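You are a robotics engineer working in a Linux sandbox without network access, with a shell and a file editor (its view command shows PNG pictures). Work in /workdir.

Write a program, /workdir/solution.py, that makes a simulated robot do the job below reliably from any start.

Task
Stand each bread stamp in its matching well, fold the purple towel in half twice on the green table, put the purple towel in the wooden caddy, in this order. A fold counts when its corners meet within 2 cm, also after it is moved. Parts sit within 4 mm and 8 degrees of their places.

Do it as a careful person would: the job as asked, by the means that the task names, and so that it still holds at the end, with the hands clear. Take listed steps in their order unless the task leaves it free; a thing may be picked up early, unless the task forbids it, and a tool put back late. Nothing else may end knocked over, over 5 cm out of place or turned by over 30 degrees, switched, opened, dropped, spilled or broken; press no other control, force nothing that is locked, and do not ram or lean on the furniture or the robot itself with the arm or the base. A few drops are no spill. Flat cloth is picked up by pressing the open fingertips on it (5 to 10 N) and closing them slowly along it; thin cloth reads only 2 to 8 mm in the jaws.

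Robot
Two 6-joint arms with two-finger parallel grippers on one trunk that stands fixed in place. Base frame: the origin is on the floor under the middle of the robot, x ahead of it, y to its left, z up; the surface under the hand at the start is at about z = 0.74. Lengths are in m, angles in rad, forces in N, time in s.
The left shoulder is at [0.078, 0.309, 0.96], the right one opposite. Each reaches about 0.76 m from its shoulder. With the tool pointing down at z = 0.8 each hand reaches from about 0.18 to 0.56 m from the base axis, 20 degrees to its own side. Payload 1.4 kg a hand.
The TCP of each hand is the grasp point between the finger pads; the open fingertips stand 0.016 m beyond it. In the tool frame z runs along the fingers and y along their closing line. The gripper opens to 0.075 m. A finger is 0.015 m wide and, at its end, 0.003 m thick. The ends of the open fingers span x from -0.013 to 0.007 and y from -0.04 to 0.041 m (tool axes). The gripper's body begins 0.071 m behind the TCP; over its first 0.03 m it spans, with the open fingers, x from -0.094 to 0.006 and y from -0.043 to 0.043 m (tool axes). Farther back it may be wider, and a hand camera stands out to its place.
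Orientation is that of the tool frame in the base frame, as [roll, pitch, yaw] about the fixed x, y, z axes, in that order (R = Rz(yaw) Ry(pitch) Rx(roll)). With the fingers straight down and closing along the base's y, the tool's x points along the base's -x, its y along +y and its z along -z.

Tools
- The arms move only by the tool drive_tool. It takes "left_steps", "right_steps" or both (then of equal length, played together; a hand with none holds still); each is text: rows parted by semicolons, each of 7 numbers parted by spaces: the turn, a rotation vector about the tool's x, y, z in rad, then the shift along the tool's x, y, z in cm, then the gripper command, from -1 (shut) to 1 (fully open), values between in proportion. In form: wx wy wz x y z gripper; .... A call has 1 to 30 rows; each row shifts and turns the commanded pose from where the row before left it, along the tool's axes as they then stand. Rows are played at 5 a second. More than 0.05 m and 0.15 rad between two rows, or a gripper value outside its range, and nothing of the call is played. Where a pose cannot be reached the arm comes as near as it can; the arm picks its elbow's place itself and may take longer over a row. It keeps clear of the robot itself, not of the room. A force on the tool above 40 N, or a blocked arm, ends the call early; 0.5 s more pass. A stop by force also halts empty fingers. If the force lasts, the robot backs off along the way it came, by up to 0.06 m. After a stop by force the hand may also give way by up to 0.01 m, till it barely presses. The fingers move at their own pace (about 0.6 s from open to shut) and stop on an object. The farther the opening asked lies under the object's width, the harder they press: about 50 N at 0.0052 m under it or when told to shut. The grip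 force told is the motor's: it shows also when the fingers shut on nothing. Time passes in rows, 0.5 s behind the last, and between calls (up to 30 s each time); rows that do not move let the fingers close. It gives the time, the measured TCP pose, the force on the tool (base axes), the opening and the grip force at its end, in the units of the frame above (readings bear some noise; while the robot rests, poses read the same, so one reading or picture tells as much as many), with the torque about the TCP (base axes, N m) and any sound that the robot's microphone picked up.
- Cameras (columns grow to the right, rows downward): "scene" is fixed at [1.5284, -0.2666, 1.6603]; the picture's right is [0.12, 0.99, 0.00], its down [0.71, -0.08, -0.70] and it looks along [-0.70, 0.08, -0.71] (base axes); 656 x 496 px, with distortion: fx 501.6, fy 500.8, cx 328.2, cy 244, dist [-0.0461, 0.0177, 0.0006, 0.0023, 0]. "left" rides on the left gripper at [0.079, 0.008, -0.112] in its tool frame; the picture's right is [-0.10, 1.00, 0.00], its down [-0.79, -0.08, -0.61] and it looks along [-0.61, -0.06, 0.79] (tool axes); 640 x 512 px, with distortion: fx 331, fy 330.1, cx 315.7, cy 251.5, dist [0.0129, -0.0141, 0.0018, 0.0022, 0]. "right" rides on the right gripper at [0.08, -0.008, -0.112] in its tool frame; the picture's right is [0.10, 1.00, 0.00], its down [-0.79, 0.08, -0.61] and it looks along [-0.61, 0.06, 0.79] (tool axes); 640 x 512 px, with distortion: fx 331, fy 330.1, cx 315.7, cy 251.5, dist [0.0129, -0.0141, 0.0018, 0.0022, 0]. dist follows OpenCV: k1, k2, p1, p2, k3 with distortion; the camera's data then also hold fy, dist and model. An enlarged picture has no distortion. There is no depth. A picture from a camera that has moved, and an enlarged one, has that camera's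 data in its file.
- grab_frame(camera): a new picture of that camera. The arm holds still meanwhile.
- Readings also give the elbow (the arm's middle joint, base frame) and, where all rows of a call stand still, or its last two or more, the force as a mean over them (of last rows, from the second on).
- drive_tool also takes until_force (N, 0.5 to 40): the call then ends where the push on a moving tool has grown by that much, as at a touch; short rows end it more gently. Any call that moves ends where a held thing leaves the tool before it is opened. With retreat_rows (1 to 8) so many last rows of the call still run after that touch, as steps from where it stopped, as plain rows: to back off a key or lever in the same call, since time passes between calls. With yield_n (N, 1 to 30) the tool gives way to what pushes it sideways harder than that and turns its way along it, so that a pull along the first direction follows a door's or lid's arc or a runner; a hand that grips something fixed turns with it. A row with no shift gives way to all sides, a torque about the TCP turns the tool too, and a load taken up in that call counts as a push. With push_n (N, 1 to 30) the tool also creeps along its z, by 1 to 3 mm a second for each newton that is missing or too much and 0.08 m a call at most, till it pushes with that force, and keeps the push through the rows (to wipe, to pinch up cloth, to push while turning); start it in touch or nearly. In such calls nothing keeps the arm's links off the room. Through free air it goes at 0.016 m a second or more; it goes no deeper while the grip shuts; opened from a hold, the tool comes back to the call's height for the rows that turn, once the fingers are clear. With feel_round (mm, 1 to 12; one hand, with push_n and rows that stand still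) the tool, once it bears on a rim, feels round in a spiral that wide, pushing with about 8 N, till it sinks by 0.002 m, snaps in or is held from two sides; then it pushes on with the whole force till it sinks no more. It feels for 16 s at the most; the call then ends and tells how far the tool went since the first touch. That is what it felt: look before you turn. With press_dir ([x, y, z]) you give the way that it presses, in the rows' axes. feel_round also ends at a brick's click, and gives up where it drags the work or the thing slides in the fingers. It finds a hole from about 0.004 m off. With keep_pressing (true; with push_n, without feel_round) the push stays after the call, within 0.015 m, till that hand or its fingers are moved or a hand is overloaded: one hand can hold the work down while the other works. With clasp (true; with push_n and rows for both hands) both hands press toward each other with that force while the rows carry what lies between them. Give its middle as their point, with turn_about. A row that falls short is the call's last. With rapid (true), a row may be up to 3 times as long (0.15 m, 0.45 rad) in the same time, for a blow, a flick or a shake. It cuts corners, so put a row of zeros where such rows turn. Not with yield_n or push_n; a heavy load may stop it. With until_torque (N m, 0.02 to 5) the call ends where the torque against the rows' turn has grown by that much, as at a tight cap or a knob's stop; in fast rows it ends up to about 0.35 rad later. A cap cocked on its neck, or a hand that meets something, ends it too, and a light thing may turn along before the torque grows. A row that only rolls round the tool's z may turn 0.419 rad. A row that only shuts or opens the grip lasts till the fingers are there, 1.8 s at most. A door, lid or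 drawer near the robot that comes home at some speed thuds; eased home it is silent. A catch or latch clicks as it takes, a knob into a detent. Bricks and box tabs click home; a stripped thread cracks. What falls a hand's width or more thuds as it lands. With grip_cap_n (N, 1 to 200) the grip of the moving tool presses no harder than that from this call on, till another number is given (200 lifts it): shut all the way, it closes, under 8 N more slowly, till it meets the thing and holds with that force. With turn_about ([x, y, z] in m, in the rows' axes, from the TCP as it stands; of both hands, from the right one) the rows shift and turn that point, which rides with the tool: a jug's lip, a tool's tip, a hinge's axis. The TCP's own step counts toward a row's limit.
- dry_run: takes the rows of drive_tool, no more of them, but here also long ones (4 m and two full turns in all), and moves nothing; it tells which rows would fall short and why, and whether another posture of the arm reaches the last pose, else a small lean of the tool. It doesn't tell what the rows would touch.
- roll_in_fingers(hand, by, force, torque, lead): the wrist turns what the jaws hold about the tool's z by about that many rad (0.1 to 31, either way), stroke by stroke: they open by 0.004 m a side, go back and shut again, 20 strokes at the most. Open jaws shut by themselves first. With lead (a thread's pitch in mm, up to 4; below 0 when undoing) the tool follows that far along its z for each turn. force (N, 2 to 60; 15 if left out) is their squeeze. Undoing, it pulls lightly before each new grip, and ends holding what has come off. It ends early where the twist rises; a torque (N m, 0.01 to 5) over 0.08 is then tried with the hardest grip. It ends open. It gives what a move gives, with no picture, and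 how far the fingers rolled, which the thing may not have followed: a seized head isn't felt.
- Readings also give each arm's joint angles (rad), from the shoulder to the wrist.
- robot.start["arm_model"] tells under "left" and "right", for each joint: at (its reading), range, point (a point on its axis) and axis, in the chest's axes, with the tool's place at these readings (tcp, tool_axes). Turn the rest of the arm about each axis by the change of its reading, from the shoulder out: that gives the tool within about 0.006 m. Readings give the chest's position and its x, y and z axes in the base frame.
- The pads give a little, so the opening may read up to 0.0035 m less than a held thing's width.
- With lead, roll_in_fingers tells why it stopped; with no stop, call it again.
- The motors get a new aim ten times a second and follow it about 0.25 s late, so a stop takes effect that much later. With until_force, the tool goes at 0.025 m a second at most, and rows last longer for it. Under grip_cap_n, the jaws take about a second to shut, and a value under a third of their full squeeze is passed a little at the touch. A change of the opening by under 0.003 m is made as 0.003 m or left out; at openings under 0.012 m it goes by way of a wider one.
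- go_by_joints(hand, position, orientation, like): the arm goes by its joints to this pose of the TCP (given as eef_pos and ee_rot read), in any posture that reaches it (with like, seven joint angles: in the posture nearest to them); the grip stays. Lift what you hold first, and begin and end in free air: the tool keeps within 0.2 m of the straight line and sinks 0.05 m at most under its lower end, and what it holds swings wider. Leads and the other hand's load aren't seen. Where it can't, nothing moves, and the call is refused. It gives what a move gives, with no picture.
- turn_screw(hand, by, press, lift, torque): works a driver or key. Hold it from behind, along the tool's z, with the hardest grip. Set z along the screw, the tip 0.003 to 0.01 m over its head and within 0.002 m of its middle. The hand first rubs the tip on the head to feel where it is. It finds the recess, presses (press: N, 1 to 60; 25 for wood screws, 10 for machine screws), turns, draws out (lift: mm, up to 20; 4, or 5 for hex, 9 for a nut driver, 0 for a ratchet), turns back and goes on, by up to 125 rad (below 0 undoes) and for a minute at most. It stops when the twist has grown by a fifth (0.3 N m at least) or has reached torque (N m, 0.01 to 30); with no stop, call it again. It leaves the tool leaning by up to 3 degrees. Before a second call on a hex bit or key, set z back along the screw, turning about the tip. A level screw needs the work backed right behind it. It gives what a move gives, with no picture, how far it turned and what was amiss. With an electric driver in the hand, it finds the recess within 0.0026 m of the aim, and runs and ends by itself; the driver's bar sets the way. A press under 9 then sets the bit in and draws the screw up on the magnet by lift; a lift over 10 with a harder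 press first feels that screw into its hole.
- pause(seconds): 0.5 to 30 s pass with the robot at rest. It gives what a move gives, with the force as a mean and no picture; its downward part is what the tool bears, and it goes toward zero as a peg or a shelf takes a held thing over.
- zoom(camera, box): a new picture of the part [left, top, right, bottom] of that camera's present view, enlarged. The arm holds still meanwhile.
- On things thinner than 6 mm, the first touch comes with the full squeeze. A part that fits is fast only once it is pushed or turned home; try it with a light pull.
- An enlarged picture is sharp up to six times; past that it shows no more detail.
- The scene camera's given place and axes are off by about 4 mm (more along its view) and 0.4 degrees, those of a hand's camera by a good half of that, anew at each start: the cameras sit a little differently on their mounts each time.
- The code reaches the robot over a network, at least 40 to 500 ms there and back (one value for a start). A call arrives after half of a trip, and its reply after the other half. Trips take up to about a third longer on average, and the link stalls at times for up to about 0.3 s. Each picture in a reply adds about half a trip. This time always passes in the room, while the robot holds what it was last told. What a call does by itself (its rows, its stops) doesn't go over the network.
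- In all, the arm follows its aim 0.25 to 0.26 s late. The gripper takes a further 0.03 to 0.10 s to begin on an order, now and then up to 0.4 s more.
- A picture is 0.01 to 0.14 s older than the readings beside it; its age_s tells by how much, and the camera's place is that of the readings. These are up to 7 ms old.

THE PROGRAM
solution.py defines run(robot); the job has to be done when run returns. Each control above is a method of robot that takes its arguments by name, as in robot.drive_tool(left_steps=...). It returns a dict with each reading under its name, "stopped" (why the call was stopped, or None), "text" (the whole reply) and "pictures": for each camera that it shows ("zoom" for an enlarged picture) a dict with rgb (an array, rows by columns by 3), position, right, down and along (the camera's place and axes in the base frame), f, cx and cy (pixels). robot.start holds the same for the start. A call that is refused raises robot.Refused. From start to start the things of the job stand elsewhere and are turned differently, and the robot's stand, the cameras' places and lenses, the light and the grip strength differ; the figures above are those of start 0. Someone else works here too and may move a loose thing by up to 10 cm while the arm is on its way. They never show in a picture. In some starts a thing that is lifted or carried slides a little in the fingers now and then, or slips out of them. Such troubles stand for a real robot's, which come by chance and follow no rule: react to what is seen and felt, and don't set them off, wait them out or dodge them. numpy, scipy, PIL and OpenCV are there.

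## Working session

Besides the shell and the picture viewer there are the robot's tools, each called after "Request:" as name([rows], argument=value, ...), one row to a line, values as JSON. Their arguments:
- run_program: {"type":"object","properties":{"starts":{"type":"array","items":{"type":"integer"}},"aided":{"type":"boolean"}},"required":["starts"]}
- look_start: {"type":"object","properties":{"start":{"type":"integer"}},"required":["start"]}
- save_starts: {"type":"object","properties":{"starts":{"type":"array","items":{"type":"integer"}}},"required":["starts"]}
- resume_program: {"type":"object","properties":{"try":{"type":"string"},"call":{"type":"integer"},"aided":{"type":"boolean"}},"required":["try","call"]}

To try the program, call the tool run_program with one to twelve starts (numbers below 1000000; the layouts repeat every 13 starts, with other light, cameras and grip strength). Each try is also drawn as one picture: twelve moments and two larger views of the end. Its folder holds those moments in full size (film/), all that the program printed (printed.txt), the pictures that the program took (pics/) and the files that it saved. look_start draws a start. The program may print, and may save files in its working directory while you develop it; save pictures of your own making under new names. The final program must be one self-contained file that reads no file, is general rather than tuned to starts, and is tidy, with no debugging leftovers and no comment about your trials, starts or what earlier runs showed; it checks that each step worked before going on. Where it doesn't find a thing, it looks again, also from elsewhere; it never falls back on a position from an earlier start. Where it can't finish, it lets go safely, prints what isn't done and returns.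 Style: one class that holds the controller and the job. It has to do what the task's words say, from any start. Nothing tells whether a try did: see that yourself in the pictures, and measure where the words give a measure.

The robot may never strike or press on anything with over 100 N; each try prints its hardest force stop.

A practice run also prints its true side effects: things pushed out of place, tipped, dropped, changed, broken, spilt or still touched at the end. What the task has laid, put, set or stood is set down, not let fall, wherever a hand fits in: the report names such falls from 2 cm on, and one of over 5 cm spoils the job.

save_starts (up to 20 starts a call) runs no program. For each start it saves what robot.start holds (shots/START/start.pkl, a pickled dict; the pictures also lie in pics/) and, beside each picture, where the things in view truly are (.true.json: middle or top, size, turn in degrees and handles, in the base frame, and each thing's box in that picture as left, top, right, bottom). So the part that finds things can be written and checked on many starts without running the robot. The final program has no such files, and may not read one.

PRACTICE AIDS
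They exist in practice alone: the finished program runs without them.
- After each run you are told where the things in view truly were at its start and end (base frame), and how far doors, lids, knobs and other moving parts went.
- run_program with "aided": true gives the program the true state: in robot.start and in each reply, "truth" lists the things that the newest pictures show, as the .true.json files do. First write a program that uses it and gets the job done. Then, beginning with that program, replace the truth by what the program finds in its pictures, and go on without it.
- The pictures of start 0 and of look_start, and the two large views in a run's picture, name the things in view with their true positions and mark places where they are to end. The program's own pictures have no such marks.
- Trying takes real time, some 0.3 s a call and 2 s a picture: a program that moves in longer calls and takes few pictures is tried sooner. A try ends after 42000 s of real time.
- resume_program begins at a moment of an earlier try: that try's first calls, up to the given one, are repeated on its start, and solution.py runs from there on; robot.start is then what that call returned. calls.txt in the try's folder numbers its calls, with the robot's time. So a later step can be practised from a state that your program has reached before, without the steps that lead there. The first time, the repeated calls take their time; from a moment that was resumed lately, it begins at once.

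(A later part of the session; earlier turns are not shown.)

```bash
cd /workdir; cat src/a_head.py
```

```text
"""Stands five bread stamps in their wells, folds a towel twice and lays it in the caddy.

Things are found by fitting their known shapes to the pictures. The caddy also serves as the
target against which the scene camera and the joints of both arms are calibrated.
Lengths are in m and angles in rad, in the base frame unless a comment says otherwise.
"""
from collections import namedtuple
from itertools import permutations, product
from types import SimpleNamespace as Record

import cv2
import numpy as np
from scipy.optimize import least_squares
from scipy.spatial.transform import Rotation

X, Y, Z = np.eye(3)
TABLE_Z = 0.74

LEFT, RIGHT = "left", "right"
SIDE = {LEFT: 1, RIGHT: -1}
JOINT_RANGE = np.array([[-2.58, 3.01], [-1.53, 2.05], [0.04, 3.05], [-1.53, 1.53], [0.04, 3.1], [-2.05, 2.05]])
JOINT_STIFFNESS = np.array([80, 80, 80, 10, 10, 10])  # N m per rad
UPPER_ARM, FOREARM = 0.264, np.array([0.245, 0, 0.06])
WRIST_TO_TCP = np.array([0.044, 0, 0.1663])
FINGERTIP = np.array([-0.003, 0, 0.016])
FULL_OPENING = 0.075
FINGER_ENDS = np.array([[0.003, 0.04, 0.016], [0.003, -0.04, 0.016]])  # as a hand's camera sees them, in tool axes

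# The five stamps and their wells go by their colours, from the largest to the smallest.
RED, YELLOW, WHITE, GREEN, BLUE, WOOD, TABLE, BOARD, GREY, PURPLE, SHADED_WOOD = range(11)
STAMP_NAMES = ("largest", "large", "medium", "small", "smallest")
HEAD_RADIUS = np.array([0.027, 0.0235, 0.02, 0.017, 0.014])
WELLS = np.array([[x, 0.101, 0.008] for x in (-0.1034, -0.0388, 0.0188, 0.0704, 0.1165)])
TOWEL_WIDTH, TOWEL_LENGTH = 0.317, 0.46
HALF_SPAN = 0.175  # from the open towel's middle to where a hand takes it

# Each colour as a chain of regressions on g = log(green), r = log(red) - g and b = log(blue) - g:
# mean and spread of g; mean, slope on g and spread of r; mean, slopes on g and r, spread of b.
COLOURS = np.float32([
    [3.48, 0.45, 1.30, -0.25, 0.15, -0.37, 0.08, -0.09, 0.12],
    [4.52, 0.45, 0.42, -0.28, 0.07, -1.43, -0.38, -1.64, 0.19],
    [4.89, 0.33, 0.11, -0.16, 0.05, -0.18, 0.00, -1.04, 0.05],
    [4.24, 0.45, -0.67, -0.19, 0.19, -0.85, 0.05, 0.16, 0.12],
    [3.81, 0.45, -0.37, -0.12, 0.17, 0.34, -0.07, -0.52, 0.08],
    [4.71, 0.40, 0.38, -0.33, 0.07, -0.67, -0.10, -1.12, 0.17],
    [5.05, 0.35, -0.25, 0.20, 0.08, -0.21, 0.15, 0.00, 0.07],
    [5.12, 0.22, 0.15, -0.22, 0.04, -0.37, 0.10, -1.57, 0.05],
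    [3.65, 0.42, 0.06, 0.01, 0.07, -0.13, 0.05, -0.06, 0.09],
    [4.55, 0.45, 0.44, -0.35, 0.11, 0.40, -0.10, 0.59, 0.08]])


# A stage of a move: the TCP's pose, the jaws' opening, a downward push in N and the least number of
# rows to take for it. What is None stays as it was.
Step = namedtuple("Step", "position axes opening push rows", defaults=[None] * 5)


# What an arm's readings miss: offsets of its joints, a shift of its base, and a turn and a shift of its camera.
JOINTS, BASE, CAMERA_TURN, CAMERA_SHIFT = slice(0, 6), slice(6, 9), slice(9, 12), slice(12, 15)
ERROR_SPREAD = np.r_[0.004, 0.004, 0.004, 0.06, 0.04, 0.05, np.repeat([0.05, 0.003], 3), 0.002, 0.002, 0.003]


class Trouble(Exception):
    """A step did not go as planned."""


# ---------------------------------------------------------------- geometry and kinematics

def turn(vector):
    return cv2.Rodrigues(np.asarray(vector, float))[0]


def turn_between(start, end):
    """The rotation vector, in the axes of start, that leads to end."""
    return Rotation.from_matrix(start.T @ end).as_rotvec()


def unit(vector):
    return vector / np.linalg.norm(vector, axis=-1, keepdims=True)


def heading(vector):
    return np.arctan2(vector[1], vector[0])


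def level(angle):
    return np.array([np.cos(angle), np.sin(angle), 0])


def flat(point):
    return np.array([point[0], point[1], TABLE_Z])


def tool_axes(azimuth, tilt, roll=0.0):
    """Fingers down, then tilted to point toward the azimuth, then rolled about themselves."""
    return turn(azimuth * Z) @ turn(-tilt * Y) @ np.diag([-1.0, 1, -1]) @ turn(roll * Z)


def fingertips(position, axes):
    return position + axes @ FINGERTIP


def tips_at(point, axes, *rest, **named):
    """The step that brings the middle of the fingertips to a point."""
    return Step(point - axes @ FINGERTIP, axes, *rest, **named)


def between(start, end, part):
    position, opening, push = (old + part * (new - old) for old, new in
                               ((start.position, end.position), (start.opening, end.opening), (start.push, end.push)))
    return Step(position, start.axes @ turn(part * turn_between(start.axes, end.axes)), opening, push)


def shoulder(hand):
    return np.array([0.06, 0.3 * SIDE[hand], 0.96])


def pose_of(hand, q):
    """The position and axes of the TCP at these joint angles."""
    side = SIDE[hand]
    axes = turn(-side * q[0] * Z)
    position = shoulder(hand) + axes @ (0.02 * X)
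    for angle, link in ((q[1], UPPER_ARM * Z), (q[2] - np.pi / 2, FOREARM), (q[3], 0.074 * X)):
        axes = axes @ turn(angle * Y)
        position = position + axes @ link
    axes = axes @ turn(side * (q[4] - np.pi / 2) * Z) @ turn(-side * q[5] * X) @ turn(np.pi / 2 * Y)
    return position + axes @ WRIST_TO_TCP, axes


def joints_of(hand, position, axes):
    """The joint angles for a pose, and the room they leave to their limits (below 0: out of reach)."""
    wrist = position - axes @ WRIST_TO_TCP - shoulder(hand)
    azimuth = heading(wrist)
    local = turn(-azimuth * Z) @ axes
    lean = np.arcsin(np.clip(local[1, 2], -1, 1))
    pitch = (np.arctan2(-local[2, 2], local[0, 2]) + np.pi / 2) % (2 * np.pi) - np.pi / 2
    rest = (turn(pitch * Y) @ turn(lean * Z)).T @ local
    out = np.hypot(*wrist[:2]) - 0.02 - 0.074 * np.cos(pitch)
    up = wrist[2] + 0.074 * np.sin(pitch)
    span, fore = np.hypot(out, up), np.linalg.norm(FOREARM)
    bend = np.arccos(np.clip((span ** 2 - UPPER_ARM ** 2 - fore ** 2) / (2 * UPPER_ARM * fore), -1, 1))
    lift = np.arctan2(out, up) - np.arctan2(fore * np.sin(bend), UPPER_ARM + fore * np.cos(bend))
    elbow = bend + np.arctan2(FOREARM[2], FOREARM[0])
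    side = SIDE[hand]
    q = np.array([-side * azimuth, lift, elbow, pitch - lift - elbow + np.pi / 2, np.pi / 2 + side * lean,
                  -side * np.arctan2(rest[2, 1], rest[1, 1])])
    return q, min(10 * (UPPER_ARM + fore - span), *(q - JOINT_RANGE[:, 0]), *(JOINT_RANGE[:, 1] - q))


# ---------------------------------------------------------------- shapes
# A body has axes R and an origin t. It consists of cones (x, y, r0, z0, r1, z1, colour) around
# its z and of boxes (two corners, colour). Colour -1 marks a surface of no definite colour.

def lathe(x, y, profile, colours):
    return [(x, y, *profile[i], *profile[i + 1], colour) for i, colour in enumerate(colours)]


def caddy_body(axes, origin):
    cones = []
    for kind, ((x, y, floor), r) in enumerate(zip(WELLS, HEAD_RADIUS)):
        ring = [(r + 0.0043, floor), (r + 0.0043, 0.0246), (r + 0.003, 0.0247), (r + 0.0005, floor)]
        cones += lathe(x, y, ring, [kind] * 3)
    x, y, wall, floor, top = 0.1448, 0.14, 0.0065, 0.008, 0.0288
    walls = [(-x, at, x, at + wall) for at in (-y, 0.062, y - wall)] + [(at, -y, at + wall, y) for at in (-x, x - wall)]
    boxes = [(-x, -y, 0, x, y, floor, SHADED_WOOD)]
    boxes += [(x0, y0, top - 1e-5, x1, y1, top, WOOD) for x0, y0, x1, y1 in walls]
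    boxes += [(x0, y0, floor, x1, y1, top - 1e-5, SHADED_WOOD) for x0, y0, x1, y1 in walls]
    return Record(R=axes, t=origin, cones=np.array(cones), boxes=np.array(boxes))


def board_body(axes, origin):
    return Record(R=axes, t=origin, cones=np.zeros((0, 7)), boxes=np.array([[-0.16, -0.04, 0, 0.16, 0.04, 0.01, BOARD]]))


def stamp_body(kind, axes, origin):
    r = HEAD_RADIUS[kind]
    profile = [(0, 0), (r - 0.002, 0.0001), (r - 0.002, 0.0099), (r, 0.01), (r, 0.0183), (r, 0.0256), (r, 0.0262),
               (0.0086, 0.036), (0.0132, 0.0697), (0.0124, 0.0864), (0.0067, 0.092), (0, 0.0921)]
    cones = lathe(0, 0, profile, [-1, -1, -1, WOOD, kind] + [WOOD] * 6)
    return Record(R=axes, t=origin, cones=np.array(cones), boxes=np.zeros((0, 7)), kind=kind)


def placed(body, points):
    return points @ body.R.T + body.t


# ---------------------------------------------------------------- pictures

def make_view(picture):
    """An undistorted picture with its camera (K, R, t) and each pixel's chance of each colour."""
    matrix = np.array([[picture["f"], 0, picture["cx"]], [0, picture.get("fy", picture["f"]), picture["cy"]], [0, 0, 1]])
    rgb = picture["rgb"]
    if picture.get("dist") is not None:
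        rgb = cv2.undistort(rgb, matrix, np.array(picture["dist"], float))
    image = cv2.GaussianBlur(rgb.astype(np.float32), (0, 0), 0.7)
    axes = Rotation.from_matrix(np.stack([picture[name] for name in ("right", "down", "along")], 1)).as_matrix()
    return Record(image=image, chance=colour_chances(image), K=matrix, R=axes, t=np.array(picture["position"], float))


def colour_chances(image):
    """How well each pixel suits each colour, from 0 to 1, after balancing the picture on the table's green."""
    red, green, blue = cv2.split(np.log(image + 6))
    tones = np.array([green, red - green, blue - green])
    table = (tones[0] > 4.3) & (tones[1] < -0.1) & (abs(tones[2] + 0.2) < 0.25)
    if table.mean() > 0.03:
        tones -= 0.7 * (np.median(tones[:, table], axis=1) - COLOURS[TABLE, [0, 2, 5]])[:, None, None]
    chance = []
    for g0, g_spread, r0, r_on_g, r_spread, b0, b_on_g, b_on_r, b_spread in COLOURS:
        g, r, b = tones[0] - g0, tones[1] - r0, tones[2] - b0
        miss = (g / g_spread) ** 2 + ((r - r_on_g * g) / r_spread) ** 2 + ((b - b_on_g * g - b_on_r * r) / b_spread) ** 2
        chance.append((1 + miss / 8) ** -4.5 / (g_spread * r_spread * b_spread) ** 0.7)
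    chance = np.array(chance) / sum(chance) * np.clip((image.max(2) - 8) / 20, 0, 1)
    chance[WOOD] += 0.3 * (chance[WHITE] + chance[BOARD] + chance[YELLOW])
    return np.concatenate([chance, [np.maximum(chance[WOOD], 0.6 * np.clip((70 - image.max(2)) / 30, 0, 1) * (tones[1] > 0.1))]])


def project(view, points):
    seen = (points - view.t) @ view.R @ view.K.T
    return seen[..., :2] / np.maximum(seen[..., 2:], 1e-3)


def rays(view, pixels):
    return np.concatenate([pixels, np.ones_like(pixels[..., :1])], -1) @ np.linalg.inv(view.K).T @ view.R.T


def on_level(view, pixels, height):
    ray = rays(view, pixels)
    return view.t + ray * (height - view.t[2]) / np.minimum(ray[..., 2:], -1e-6)


def chance_at(view, colour, pixels):
    """The chance of a colour at these pixels; 0 outside the picture."""
    height, width = view.image.shape[:2]
    x, y = np.moveaxis(np.rint(pixels).astype(int), -1, 0)
    return view.chance[colour, y.clip(0, height - 1), x.clip(0, width - 1)] * ((x >= 0) & (x < width) & (y >= 0) & (y < height))


def cast(view, pixels, bodies):
    """Depth, colour and body index (-1: the table) of what these pixels should show."""
    ray = rays(view, pixels)
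    depth = (TABLE_Z - view.t[2]) / np.minimum(ray[:, 2], -1e-6)
    colour, owner = np.full(len(ray), TABLE), np.full(len(ray), -1)
    for index, body in enumerate(bodies):
        eye, way = (view.t - body.t) @ body.R, ray @ body.R + 1e-12
        wx, wy, wz = way.T[:, :, None]
        x, y, r0, z0, r1, z1, colours = body.cones.T
        slope = (r1 - r0) / (z1 - z0)
        dx, dy, radius = eye[0] - x, eye[1] - y, r0 + slope * (eye[2] - z0)
        a, b = wx ** 2 + wy ** 2 - (slope * wz) ** 2, dx * wx + dy * wy - radius * slope * wz
        root = b * b - a * (dx ** 2 + dy ** 2 - radius ** 2)
        hits = (np.array([-1, 1])[:, None, None] * np.sqrt(abs(root)) - b) / a
        part = (eye[2] + hits * wz - z0) / (z1 - z0)
        hits = np.where((root > 0) & (part >= 0) & (part <= 1) & (hits > 0), hits, np.inf).min(0)
        low, high = (body.boxes[:, :3] - eye) / way[:, None], (body.boxes[:, 3:6] - eye) / way[:, None]
        enter, leave = np.minimum(low, high).max(2), np.maximum(low, high).min(2)
        hits = np.hstack([hits, np.where((enter < leave) & (enter > 0), enter, np.inf)])
        nearer = hits.min(1) < depth
        depth[nearer], owner[nearer] = hits.min(1)[nearer], index
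        colour[nearer] = np.r_[colours, body.boxes[:, 6]][hits.argmin(1)[nearer]]
    return depth, colour, owner


def outline(view, body):
    """Points on a body's rims, level edges and silhouette, and their tangents, in its own frame."""
    eye = (view.t - body.t) @ body.R
    gap = 4 * max(np.linalg.norm(eye), 0.15) / view.K[0, 0]
    points, tangents, lines = [], [], []
    for x, y, r0, z0, r1, z1, _ in body.cones:
        middle = np.array([x, y, 0])
        for radius, z in [(r0, z0), (r1, z1)] if z1 < z0 else [(r0, z0)]:
            angles = np.linspace(0, 2 * np.pi, int(2 * np.pi * radius / gap), endpoint=False)
            around = np.c_[np.cos(angles), np.sin(angles), 0 * angles]
            points.append(middle + radius * around + z * Z)
            tangents.append(np.cross(Z, around))
        grazing = (r0 + (r1 - r0) * (eye[2] - z0) / (z1 - z0)) / np.hypot(eye[0] - x, eye[1] - y)
        if abs(grazing) < 1 and abs(z1 - z0) > 0.002:
            for angle in heading(eye - middle) + np.array([1, -1]) * np.arccos(grazing):
                lines.append((middle + r0 * level(angle) + z0 * Z, middle + r1 * level(angle) + z1 * Z))
    for x0, y0, z0, x1, y1, z1, _ in body.boxes:
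        for z in (z0, z1) if z1 - z0 > 0.001 else ():
            corners = np.array([[x0, y0, z], [x1, y0, z], [x1, y1, z], [x0, y1, z]])
            lines += zip(corners, np.roll(corners, 1, 0))
    for start, end in lines:
        count = max(1, int(np.linalg.norm(end - start) / gap))
        points.append(start + (np.arange(count)[:, None] + 0.5) / count * (end - start))
        tangents.append(np.tile(unit(end - start), (count, 1)))
    return np.vstack(points), np.vstack(tangents)


def expected_edges(view, body, others, shading=False):
    """The outline points that should show as a change of colour, or also those with a change of shade only."""
    points, tangents = outline(view, body)
    pixels = project(view, placed(body, points))
    normals = unit((project(view, placed(body, points + 1e-4 * tangents)) - pixels) @ [[0, 1], [-1, 0]] + 1e-12)
    distance = (placed(body, points) - view.t) @ view.R[:, 2]
    keep = (pixels > 4).all(1) & (pixels < np.array(view.image.shape[1::-1]) - 5).all(1) & (distance > 0.02)
    points, pixels, normals, distance = points[keep], pixels[keep], normals[keep], distance[keep]
    probes = np.vstack([pixels + step * normals for step in (-2, -0.15, 0.15, 2)])
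    depth, colour, owner = (found.reshape(4, -1) for found in cast(view, probes, [body, *others]))
    unhidden = depth[1:3].min(0) > distance - 0.002 - 0.004 * (depth[1:3].max(0) > distance + 0.004)
    keep = (colour[1] != colour[2]) & (colour[0] == colour[1]) & (colour[2] == colour[3]) & (colour.min(0) >= 0)
    keep &= unhidden & (owner[1:3] == 0).any(0) & (shading | ~np.isin(colour, (WOOD, SHADED_WOOD)).all(0))
    return Record(view=view, points=points[keep], pixels=pixels[keep], normals=normals[keep],
                  before=colour[1][keep], after=colour[2][keep])


def match_edges(edges, reach):
    """Where, within reach pixels along its normal, each expected edge is seen, and how surely."""
    view, steps = edges.view, np.arange(-reach - 3, reach + 3.01, 0.5)
    line = (edges.pixels[:, None] + steps[:, None] * edges.normals[:, None]).astype(np.float32)
    before, after = chance_at(view, edges.before[:, None], line), chance_at(view, edges.after[:, None], line)
    fit = np.sqrt(np.maximum(before[:, :-12], before[:, 2:-10]) * np.maximum(after[:, 12:], after[:, 10:-2]))
    shade = np.sqrt(cv2.remap(view.image, line, None, cv2.INTER_LINEAR, borderMode=cv2.BORDER_REPLICATE) + 4)
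    change = shade[:, 7:-5] - shade[:, 5:-7]
    change = np.linalg.norm(change - 0.6 * change.mean(2, keepdims=True), axis=2)
    steps, rows, around = steps[6:-6], np.arange(len(line)), np.array([[-1], [0], [1]])
    best = (fit * np.sqrt(change) * (1 - 0.3 * (steps / reach) ** 2)).argmax(1).clip(1, len(steps) - 2)
    for _ in range(2):
        best = (best + change[rows, best + around].argmax(0) - 1).clip(1, len(steps) - 2)
    low, peak, high = change[rows, best + around]
    offset = steps[best] + 0.5 * np.clip(0.5 * (low - high) / np.minimum(low - 2 * peak + high, -1e-6), -0.5, 0.5)
    edges.found = edges.pixels + offset[:, None] * edges.normals
    edges.weight = np.clip((fit[rows, best] - 0.15) / 0.4, 0, 1)
    return edges


def best_shift(view, body, reach, others=()):
    """The shift of the whole outline that suits the colours best, and its score from 0 to 1."""
    edges = expected_edges(view, body, others)
    if not len(edges.points):
        return np.zeros(2), 0.0
    some = slice(None, None, len(edges.points) // 200 + 1)
    steps = np.arange(-reach, reach + 1, 2)
    shifts = np.array(list(product(steps, steps)))[:, None]
    pixels, across = edges.pixels[some] + shifts, 3 * edges.normals[some]
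    score = np.sqrt(chance_at(view, edges.before[some], pixels - across) * chance_at(view, edges.after[some], pixels + across)).mean(1)
    return shifts[score.argmax(), 0], score.max()


def align(views, body, put, start, spread, reaches, others=()):
    """Fits the values with which put() places a body or a camera so that the body's edges lie as seen."""
    values = start = np.array(start, float)
    for reach in reaches:
        put(values)
        edges = [expected_edges(view, body, others, reach < 4) for view in views]
        edges = [match_edges(one, reach) for one in edges if len(one.points) > 3]
        if not edges:
            return Record(values=values, count=0, share=0.0, certainty=np.zeros((len(start), len(start))))
        weight, scale = np.concatenate([one.weight for one in edges]), max(0.5, reach / 4)

        def misses(trial):
            put(trial)
            return np.concatenate([((project(e.view, placed(body, e.points)) - e.found) * e.normals).sum(1) for e in edges])

        def residuals(trial):
            miss = misses(trial)
            return np.r_[weight * np.sign(miss) * scale * np.sqrt(np.log1p((miss / scale) ** 2)), (trial - start) / spread]

        solution = least_squares(residuals, values, x_scale=0.01, max_nfev=15)
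        values = solution.x
    good = (weight > 0.5) & (abs(misses(values)) < 1.2)
    return Record(values=values, count=good.sum(), share=good.mean(), certainty=solution.jac.T @ solution.jac)


def align_camera(view, body, reach, spread=(0.1, 0.02), others=()):
    """Moves a view's camera to where it sees the body as the picture does."""
    axes, origin = view.R, view.t

    def put(values):
        view.R, view.t = axes @ turn(values[:3]), origin + values[3:]

    shift = best_shift(view, body, reach, others)[0] / view.K[0, 0]
    return align([view], body, put, [shift[1], -shift[0], 0, 0, 0, 0], np.repeat(spread, 3), (14, 8, 4, 3, 2), others)


def align_flat(views, body, reaches=(14, 8, 4, 3, 2), others=()):
    """Slides and turns a body on the table to where the views show it."""
    axes, origin = body.R, body.t

    def put(values):
        body.R, body.t = turn(values[2] * Z) @ axes, origin + [values[0], values[1], 0]

    return align(views, body, put, np.zeros(3), np.array([0.05, 0.05, 0.3]), reaches, others)


def find_rectangle(view, colours, half, height):
    """Turn and place of the rectangle of these colours and half size that is best ringed by the table."""
    grid = np.stack(np.meshgrid(np.arange(0.1, 1.1, 0.01), np.arange(-0.8, 0.9, 0.01), [height], indexing="ij"), -1)[:, :, 0]
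    pixels = project(view, grid)
    inside, outside = sum(chance_at(view, one, pixels) for one in colours).clip(0, 1), chance_at(view, TABLE, pixels)
    cells = np.stack(np.meshgrid(*[np.arange(-26, 27) * 0.01] * 2, indexing="ij"), -1)
    best = []
    for angle in np.radians(np.arange(-90, 90, 4)):
        beyond = (abs(cells @ turn(angle * Z)[:2, :2]) - half).max(-1)
        masks = np.float32([beyond < 0, (beyond > 0.01) & (beyond < 0.03)])
        score = sum(cv2.filter2D(seen, -1, mask / mask.sum(), borderType=cv2.BORDER_CONSTANT) for seen, mask in zip((inside, outside), masks))
        best.append((score.max(), angle, score.argmax()))
    _, angle, index = max(best)
    return turn(angle * Z), np.append(grid.reshape(-1, 3)[index, :2], TABLE_Z)


def fingertip_pixels(views):
    """Where a hand's pictures show the ends of its dark open fingers, or None."""
    light, seen = np.sqrt(np.max([view.image.max(2) for view in views], 0)), []
    for column, row in project(Record(K=views[0].K, R=views[0].mount[0], t=views[0].mount[1]), FINGER_ENDS).astype(int) - 20:
        patch = light[row:row + 40, column:column + 40]
        dark, bright = np.percentile(patch, [10, 55])
        finger = np.clip(2 * (bright - patch) / (bright - dark + 1e-6) - 0.5, 0, 1)
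        finger *= cv2.dilate(np.uint8(largest_patch(finger > 0.5)), np.ones((3, 3)))
        area = finger.sum(1).cumsum()
        if area[0] > 0 or area[-1] < 100 or bright - dark < 2:
            return None
        seen.append([column + np.interp(40, area, (finger @ np.arange(40)).cumsum()) / 40, row + np.interp(40, area, np.arange(40))])
    return np.array(seen)


def largest_patch(mask):
    count, labels, stats, _ = cv2.connectedComponentsWithStats(mask.astype(np.uint8))
    return labels == 1 + stats[1:, cv2.CC_STAT_AREA].argmax() if count > 1 else mask


def table_grid(middle, half, cell, height=0.002):
    """Points in rows along y and columns along x around a point of the table."""
    xs, ys = (at + cell * np.arange(-round(reach / cell), round(reach / cell) + 1) for at, reach in zip(middle, half))
    return np.stack(np.meshgrid(xs, ys, [TABLE_Z + height], indexing="ij"), -1)[:, :, 0]


def from_above(view, grid):
    """The chances of the towel's ground, of its stripes and of the table at the points of a grid."""
    pixels = project(view, grid).astype(np.float32)
    layers = view.chance[PURPLE], view.chance[WHITE] + view.chance[BOARD], view.chance[TABLE]
    return np.stack([cv2.remap(layer.astype(np.float32), pixels, None, cv2.INTER_LINEAR) for layer in layers], -1)


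def near_right_corner(view, point):
    """The corner of the table that is nearest to the robot and on its right."""
    grid = table_grid(point, (0.4, 0.9), 0.002, 0)
    seen = from_above(view, grid)
    top = largest_patch(cv2.morphologyEx(np.uint8(seen[..., 0] + seen[..., 2] > 0.5), cv2.MORPH_CLOSE, np.ones((9, 1))))
    near, right = grid[top.argmax(0)[top.any(0)], 0, 0], grid[0, top.argmax(1)[top.any(1)], 1]
    return flat([np.percentile(near, 30), np.median(right)])


def towel_points(view, middle, height=0.002):
    """The points of a 1 mm grid around a place at which the view shows the towel."""
    grid = table_grid(middle, (0.35, 0.4), 0.001, height)
    seen = from_above(view, grid)
    purple = cv2.morphologyEx(np.uint8(seen[..., 0] > 0.5), cv2.MORPH_OPEN, np.ones((3, 3))) * (grid[..., 0] > 0.2)
    near = cv2.dilate(purple, cv2.getStructuringElement(cv2.MORPH_ELLIPSE, (29, 29)))
    cloth = near * (seen[..., 0] + seen[..., 1] > 0.5)
    return grid[largest_patch(cv2.morphologyEx(cv2.morphologyEx(cloth, cv2.MORPH_CLOSE, np.ones((5, 5))), cv2.MORPH_OPEN, np.ones((3, 3))))]


def corner_of(points, way):
    """The corner of a patch of points that lies farthest along a diagonal way."""
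    reach = points @ unit(way)
    return flat(points[reach > reach.max() - 0.003].mean(0) + 0.003 * unit(way))


def border_of(points, through, way, half=0.015):
    """Where a patch of points ends along a way, going by a band around the line through a point."""
    along, beside = (points - through) @ way, (points - through) @ np.cross(Z, way)
    lanes = [along[abs(beside - at) < 0.001] for at in np.arange(-half, half, 0.002)]
    ends = [lane.max() for lane in lanes if len(lane)]
    if len(ends) < len(lanes) / 2:
        raise Trouble("an edge is not seen where it should be")
    return flat(through + np.median(ends) * way)


def table_points(view, middle):
    """The points of a 1 mm grid around a place at which the view shows the bare table."""
    grid = table_grid(middle, (0.08, 0.08), 0.001, 0)
    return grid[largest_patch(cv2.morphologyEx(np.uint8(from_above(view, grid)[..., 2] > 0.5), cv2.MORPH_OPEN, np.ones((3, 3))))]


def cloth_shift(close_view, view, point):
    """How far the cloth around a point lies, in a close view, from where another view has it."""
    close, wide = from_above(close_view, table_grid(point, (0.08, 0.08), 0.001)), from_above(view, table_grid(point, (0.1, 0.1), 0.001))
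    close, wide = (cv2.GaussianBlur(seen, (0, 0), 1.5) for seen in (close, wide))
    both = cv2.matchTemplate(wide.sum(2), close.sum(2), cv2.TM_CCORR)
    score = cv2.matchTemplate(wide, close, cv2.TM_CCORR) / np.maximum(both, 500)
    shifts = table_grid(np.zeros(2), (0.02, 0.02), 0.001)[..., :2]
    best = np.unravel_index((score - 15 * (shifts ** 2).sum(2)).argmax(), score.shape)
    return np.append(-shifts[best], 0), score[best]
```

```bash
cd /workdir; cat src/b_job.py
```

```text
# ---------------------------------------------------------------- the controller and the job

class Job:
    def __init__(self, robot):
        self.robot, self.reading = robot, robot.start
        self.error = {hand: np.zeros(15) for hand in SIDE}
        self.aim = {hand: self.read_pose(hand) for hand in SIDE}
        self.goal = {hand: Step(*self.aim[hand], FULL_OPENING, 0.0) for hand in SIDE}
        self.scene_fix = np.eye(3), np.zeros(3)
        self.overview = self.caddy = self.table_corner = None

    # ---- moving

    def read_pose(self, hand):
        return np.array(self.reading[hand + "_eef_pos"]), Rotation.from_euler("xyz", self.reading[hand + "_ee_rot"]).as_matrix()

    def width(self, hand):
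        return self.reading[hand + "_width"]

    def true_pose(self, hand, q):
        """Where the tool truly is when the joints read these angles."""
        position, axes = pose_of(hand, q + self.error[hand][JOINTS])
        return position + self.error[hand][BASE], axes

    def joints(self, hand, position, axes):
        """What the joints read when the tool truly is at this pose."""
        return joints_of(hand, position - self.error[hand][BASE], axes)[0] - self.error[hand][JOINTS]

    def pose(self, hand):
        """Where the tool truly is."""
        return self.true_pose(hand, joints_of(hand, *self.read_pose(hand))[0])

    def room(self, hand, position, axes):
        """The room to the limits of reach at a true pose; below 0 the pose can't be reached."""
        q, room = joints_of(hand, position - self.error[hand][BASE], axes)
        return min(room, joints_of(hand, *pose_of(hand, q - self.error[hand][JOINTS]))[1])

    def drive(self, plans, pace=0.045, **options):
        """Leads one hand or both through lists of steps; returns why the robot stopped, or None."""
        rows = {hand: [self.goal[hand]] for hand in plans}
        for stage in zip(*plans.values()):
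            count = 1
            for hand, wish in zip(plans, stage):
                start = rows[hand][-1]
                end = start._replace(**{name: value for name, value in wish._asdict().items() if value is not None})
                rows[hand].append(end)
                count = max(count, wish.rows or 1, np.linalg.norm(end.position - start.position) / pace + abs(end.push - start.push) / 4,
                            np.linalg.norm(turn_between(start.axes, end.axes)) / 0.135 + abs(end.push - start.push) / 7)
            for row in rows.values():
                row[-1:] = [between(*row[-2:], part) for part in np.linspace(0, 1, int(np.ceil(count)) + 1)[1:]]
        for hand, row in rows.items():
            if min(self.room(hand, step.position, step.axes) for step in row[1:]) < -0.02:
                raise Trouble(f"the {hand} hand can't reach that far")
        for first in range(1, len(row), 30):
            steps = {hand + "_steps": ";".join(self.row_to(hand, step) for step in row[first:first + 30]) for hand, row in rows.items()}
            self.reading = self.robot.drive_tool(**steps, **options)
            stop = self.reading["stopped"] or ("out of reach" if "out of reach" in self.reading["text"] else None)
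            if stop:
                for hand in plans:
                    self.take_over(hand)
                return stop
        return None

    def row_to(self, hand, step):
        """The row that leads on to a step. To push down, the soft joints are aimed as far past it as they will yield."""
        q = self.joints(hand, step.position, step.axes)
        if step.push:
            heights = np.array([fingertips(*self.true_pose(hand, q + 1e-4 * one))[2] for one in np.eye(7, 6)])
            q = q - step.push * (heights[:6] - heights[6]) / 1e-4 / JOINT_STIFFNESS
        (position, axes), (old_position, old_axes) = pose_of(hand, q), self.aim[hand]
        self.aim[hand], self.goal[hand] = (position, axes), step
        row = *turn_between(old_axes, axes), *(100 * (position - old_position) @ old_axes), 2 * step.opening / FULL_OPENING - 1
        return " ".join(f"{value:.5f}" for value in row)

    def take_over(self, hand):
        """Goes on from where the tool is, as the robot does after a stop."""
        self.aim[hand] = self.read_pose(hand)
        self.goal[hand] = Step(*self.pose(hand), self.goal[hand].opening, 0.0)

    def swing(self, targets):
        """Steps that lead each hand to its target by even turns of the joints."""
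        joints = {hand: [self.joints(hand, *step[:2]) for step in (self.goal[hand], target)] for hand, target in targets.items()}
        count = int(max(abs(last - first).max() for first, last in joints.values()) / 0.25) + 2
        return {hand: [Step(*self.true_pose(hand, q), targets[hand].opening) for q in np.linspace(first, last, count)[1:]]
                for hand, (first, last) in joints.items()}

    def rest_pose(self, hand):
        position = np.array([0.24, 0.42 * SIDE[hand], 1.06])
        return position, tool_axes(heading(position - shoulder(hand)), 0.3)

    def park(self, *hands):
        self.drive(self.swing({hand: Step(*self.rest_pose(hand), FULL_OPENING) for hand in hands}))

    # ---- looking

    def scene_view(self, point=None, width=None):
        """A picture from the scene camera: all of it, or enlarged to this width around a point."""
        if point is None:
            picture = self.robot.grab_frame(camera="scene")["pictures"]["scene"]
        else:
            size = np.array(self.overview.image.shape[1::-1])
            half = np.minimum(width * self.overview.K[0, 0] / np.linalg.norm(point - self.overview.t) / 2, size[0] / 2) * size / size[0]
            middle = np.clip(project(self.overview, point), half, size - half)
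            picture = self.robot.zoom(camera="scene", box=[int(value) for value in (*(middle - half), *(middle + half))])["pictures"]["zoom"]
        view = make_view(picture)
        view.R, view.t = self.scene_fix[0] @ view.R, view.t + self.scene_fix[1]
        if point is None:
            self.overview = view
        return view

    def hand_view(self, hand):
        view = make_view(self.robot.grab_frame(camera=hand)["pictures"][hand])
        position, axes = self.read_pose(hand)
        view.hand, view.joints = hand, joints_of(hand, position, axes)[0]
        view.mount = axes.T @ view.R, (view.t - position) @ axes
        view.R, view.t = self.hand_camera(view)
        return view

    def mounted(self, view):
        """The true axes and place, in the tool's frame, of the camera that took a hand's picture."""
        (axes, origin), error = view.mount, self.error[view.hand]
        return axes @ turn(error[CAMERA_TURN]), origin + axes @ error[CAMERA_SHIFT]

    def hand_camera(self, view):
        (position, axes), (mount_axes, mount_origin) = self.true_pose(view.hand, view.joints), self.mounted(view)
        return axes @ mount_axes, position + axes @ mount_origin

    def look_at(self, hand, point, distance, tilt=0.0, roll=0.0):
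        """A hand's picture that has the point in the part that the fingers leave free."""
        for tilt, distance in product(np.arange(tilt, 1.2, 0.1), distance + np.arange(3) * 0.05):
            axes = tool_axes(heading(point - shoulder(hand)), tilt, roll)
            position = point - axes @ (distance * np.array([-0.34, 0, 0.94]) + [0.079, 0, -0.112])
            if position[2] > TABLE_Z + 0.15 and self.room(hand, position, axes) > 0.08:
                self.drive({hand: self.swing({hand: Step(position, axes, FULL_OPENING)})[hand] + [Step(rows=1)]})
                return self.hand_view(hand)
        raise Trouble(f"the {hand} hand has no view of {point.round(2)}")

    # ---- calibration

    def find_caddy(self):
        """Finds the caddy with the scene camera; returns the enlarged view of it."""
        axes, origin = find_rectangle(self.scene_view(), (WOOD, WHITE), (0.145, 0.14), TABLE_Z + 0.015)
        view, fits = self.scene_view(origin, 0.62), []
        for quarter in range(4):
            caddy = caddy_body(axes @ turn(quarter * np.pi / 2 * Z), origin)
            caddy.t = on_level(view, project(view, origin) + best_shift(view, caddy, 24)[0], TABLE_Z)
            align_flat([view], caddy, (14, 8, 4))
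            fits.append((best_shift(view, caddy, 0)[1], caddy))
        score, self.caddy = max(fits, key=lambda fit: fit[0])
        if score < 0.45:
            raise Trouble("the caddy was not found")
        align_flat([view], self.caddy, (3, 2))
        return view

    def calibrate(self):
        """Finds the errors of both arms and of the scene camera, and the caddy's place, from views of the caddy."""
        self.park(*SIDE)
        scene, sightings, finger_ends = self.find_caddy(), [], []
        for hand in (RIGHT, LEFT):
            views = [self.hand_view(hand)]
            for distance, tilt, roll in ((0.36, 0.0, 0.0), (0.3, 0.5, 0.8), (0.32, 0.4, -0.8)):
                views.append(self.look_at(hand, placed(self.caddy, 0.03 * Y), distance, tilt, roll))
                fit = align_camera(views[-1], self.caddy, 50)
                if fit.share > 0.5 and fit.count > 250:
                    spread = np.linalg.inv(fit.certainty) + np.diag(np.repeat([0.002, 0.0006], 3) ** 2)
                    sightings.append((views[-1], np.linalg.cholesky(np.linalg.inv(spread)).T))
                    self.fit_errors(sightings, finger_ends)
            pixels = fingertip_pixels(views)
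            finger_ends += [(views[0], pixels)] * (pixels is not None)
            self.park(hand)
        if min(sum(view.hand == hand for view, _ in sightings) for hand in SIDE) < 2:
            raise Trouble("the hands' cameras don't see the caddy well")
        axes, origin = scene.R, scene.t
        shift, spin = self.fit_errors(sightings, finger_ends)
        self.caddy.R, self.caddy.t = spin @ self.caddy.R, self.caddy.t + shift
        align_camera(scene, self.caddy, 50, (0.01, 0.012))
        self.scene_fix = scene.R @ axes.T @ self.scene_fix[0], scene.t - origin + self.scene_fix[1]
        self.table_corner = near_right_corner(self.scene_view(), self.caddy.t)

    def fit_errors(self, sightings, finger_ends):
        """Fits the arms' errors to where the hands' cameras saw the caddy and their own fingers.

        Returns the shift and the turn of the caddy that go with them.
        """
        def residuals(values):
            self.error = {LEFT: values[:15], RIGHT: values[15:30]}
            shift, spin = np.array([*values[30:32], 0]), turn(values[32] * Z)
            misses = [values / np.r_[ERROR_SPREAD, ERROR_SPREAD, 0.015, 0.015, 0.006]]
            for hand in SIDE:  # pointing down ahead of its shoulder, a hand is within millimetres of where it reads
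                ahead = shoulder(hand) + [0.34, 0, -0.11]
                misses.append((self.true_pose(hand, joints_of(hand, ahead, tool_axes(0, 0))[0])[0] - ahead) / 0.004)
            for view, weight in sightings:
                axes, origin = self.hand_camera(view)
                misses.append(weight @ np.r_[turn_between(spin @ view.R, axes), origin - spin @ (view.t - self.caddy.t) - self.caddy.t - shift])
            for view, pixels in finger_ends:
                axes, origin = self.mounted(view)
                misses.append((project(Record(K=view.K, R=axes, t=origin), FINGER_ENDS) - pixels).ravel() / 0.5)
            return np.concatenate(misses)

        solution = least_squares(residuals, np.zeros(33), x_scale=0.01, loss="soft_l1", f_scale=2)
        self.fit_log = solution
        residuals(solution.x)
        for hand in SIDE:
            self.goal[hand] = Step(*self.true_pose(hand, joints_of(hand, *self.aim[hand])[0]), *self.goal[hand][2:])
        return np.array([*solution.x[30:32], 0]), turn(solution.x[32] * Z)
```

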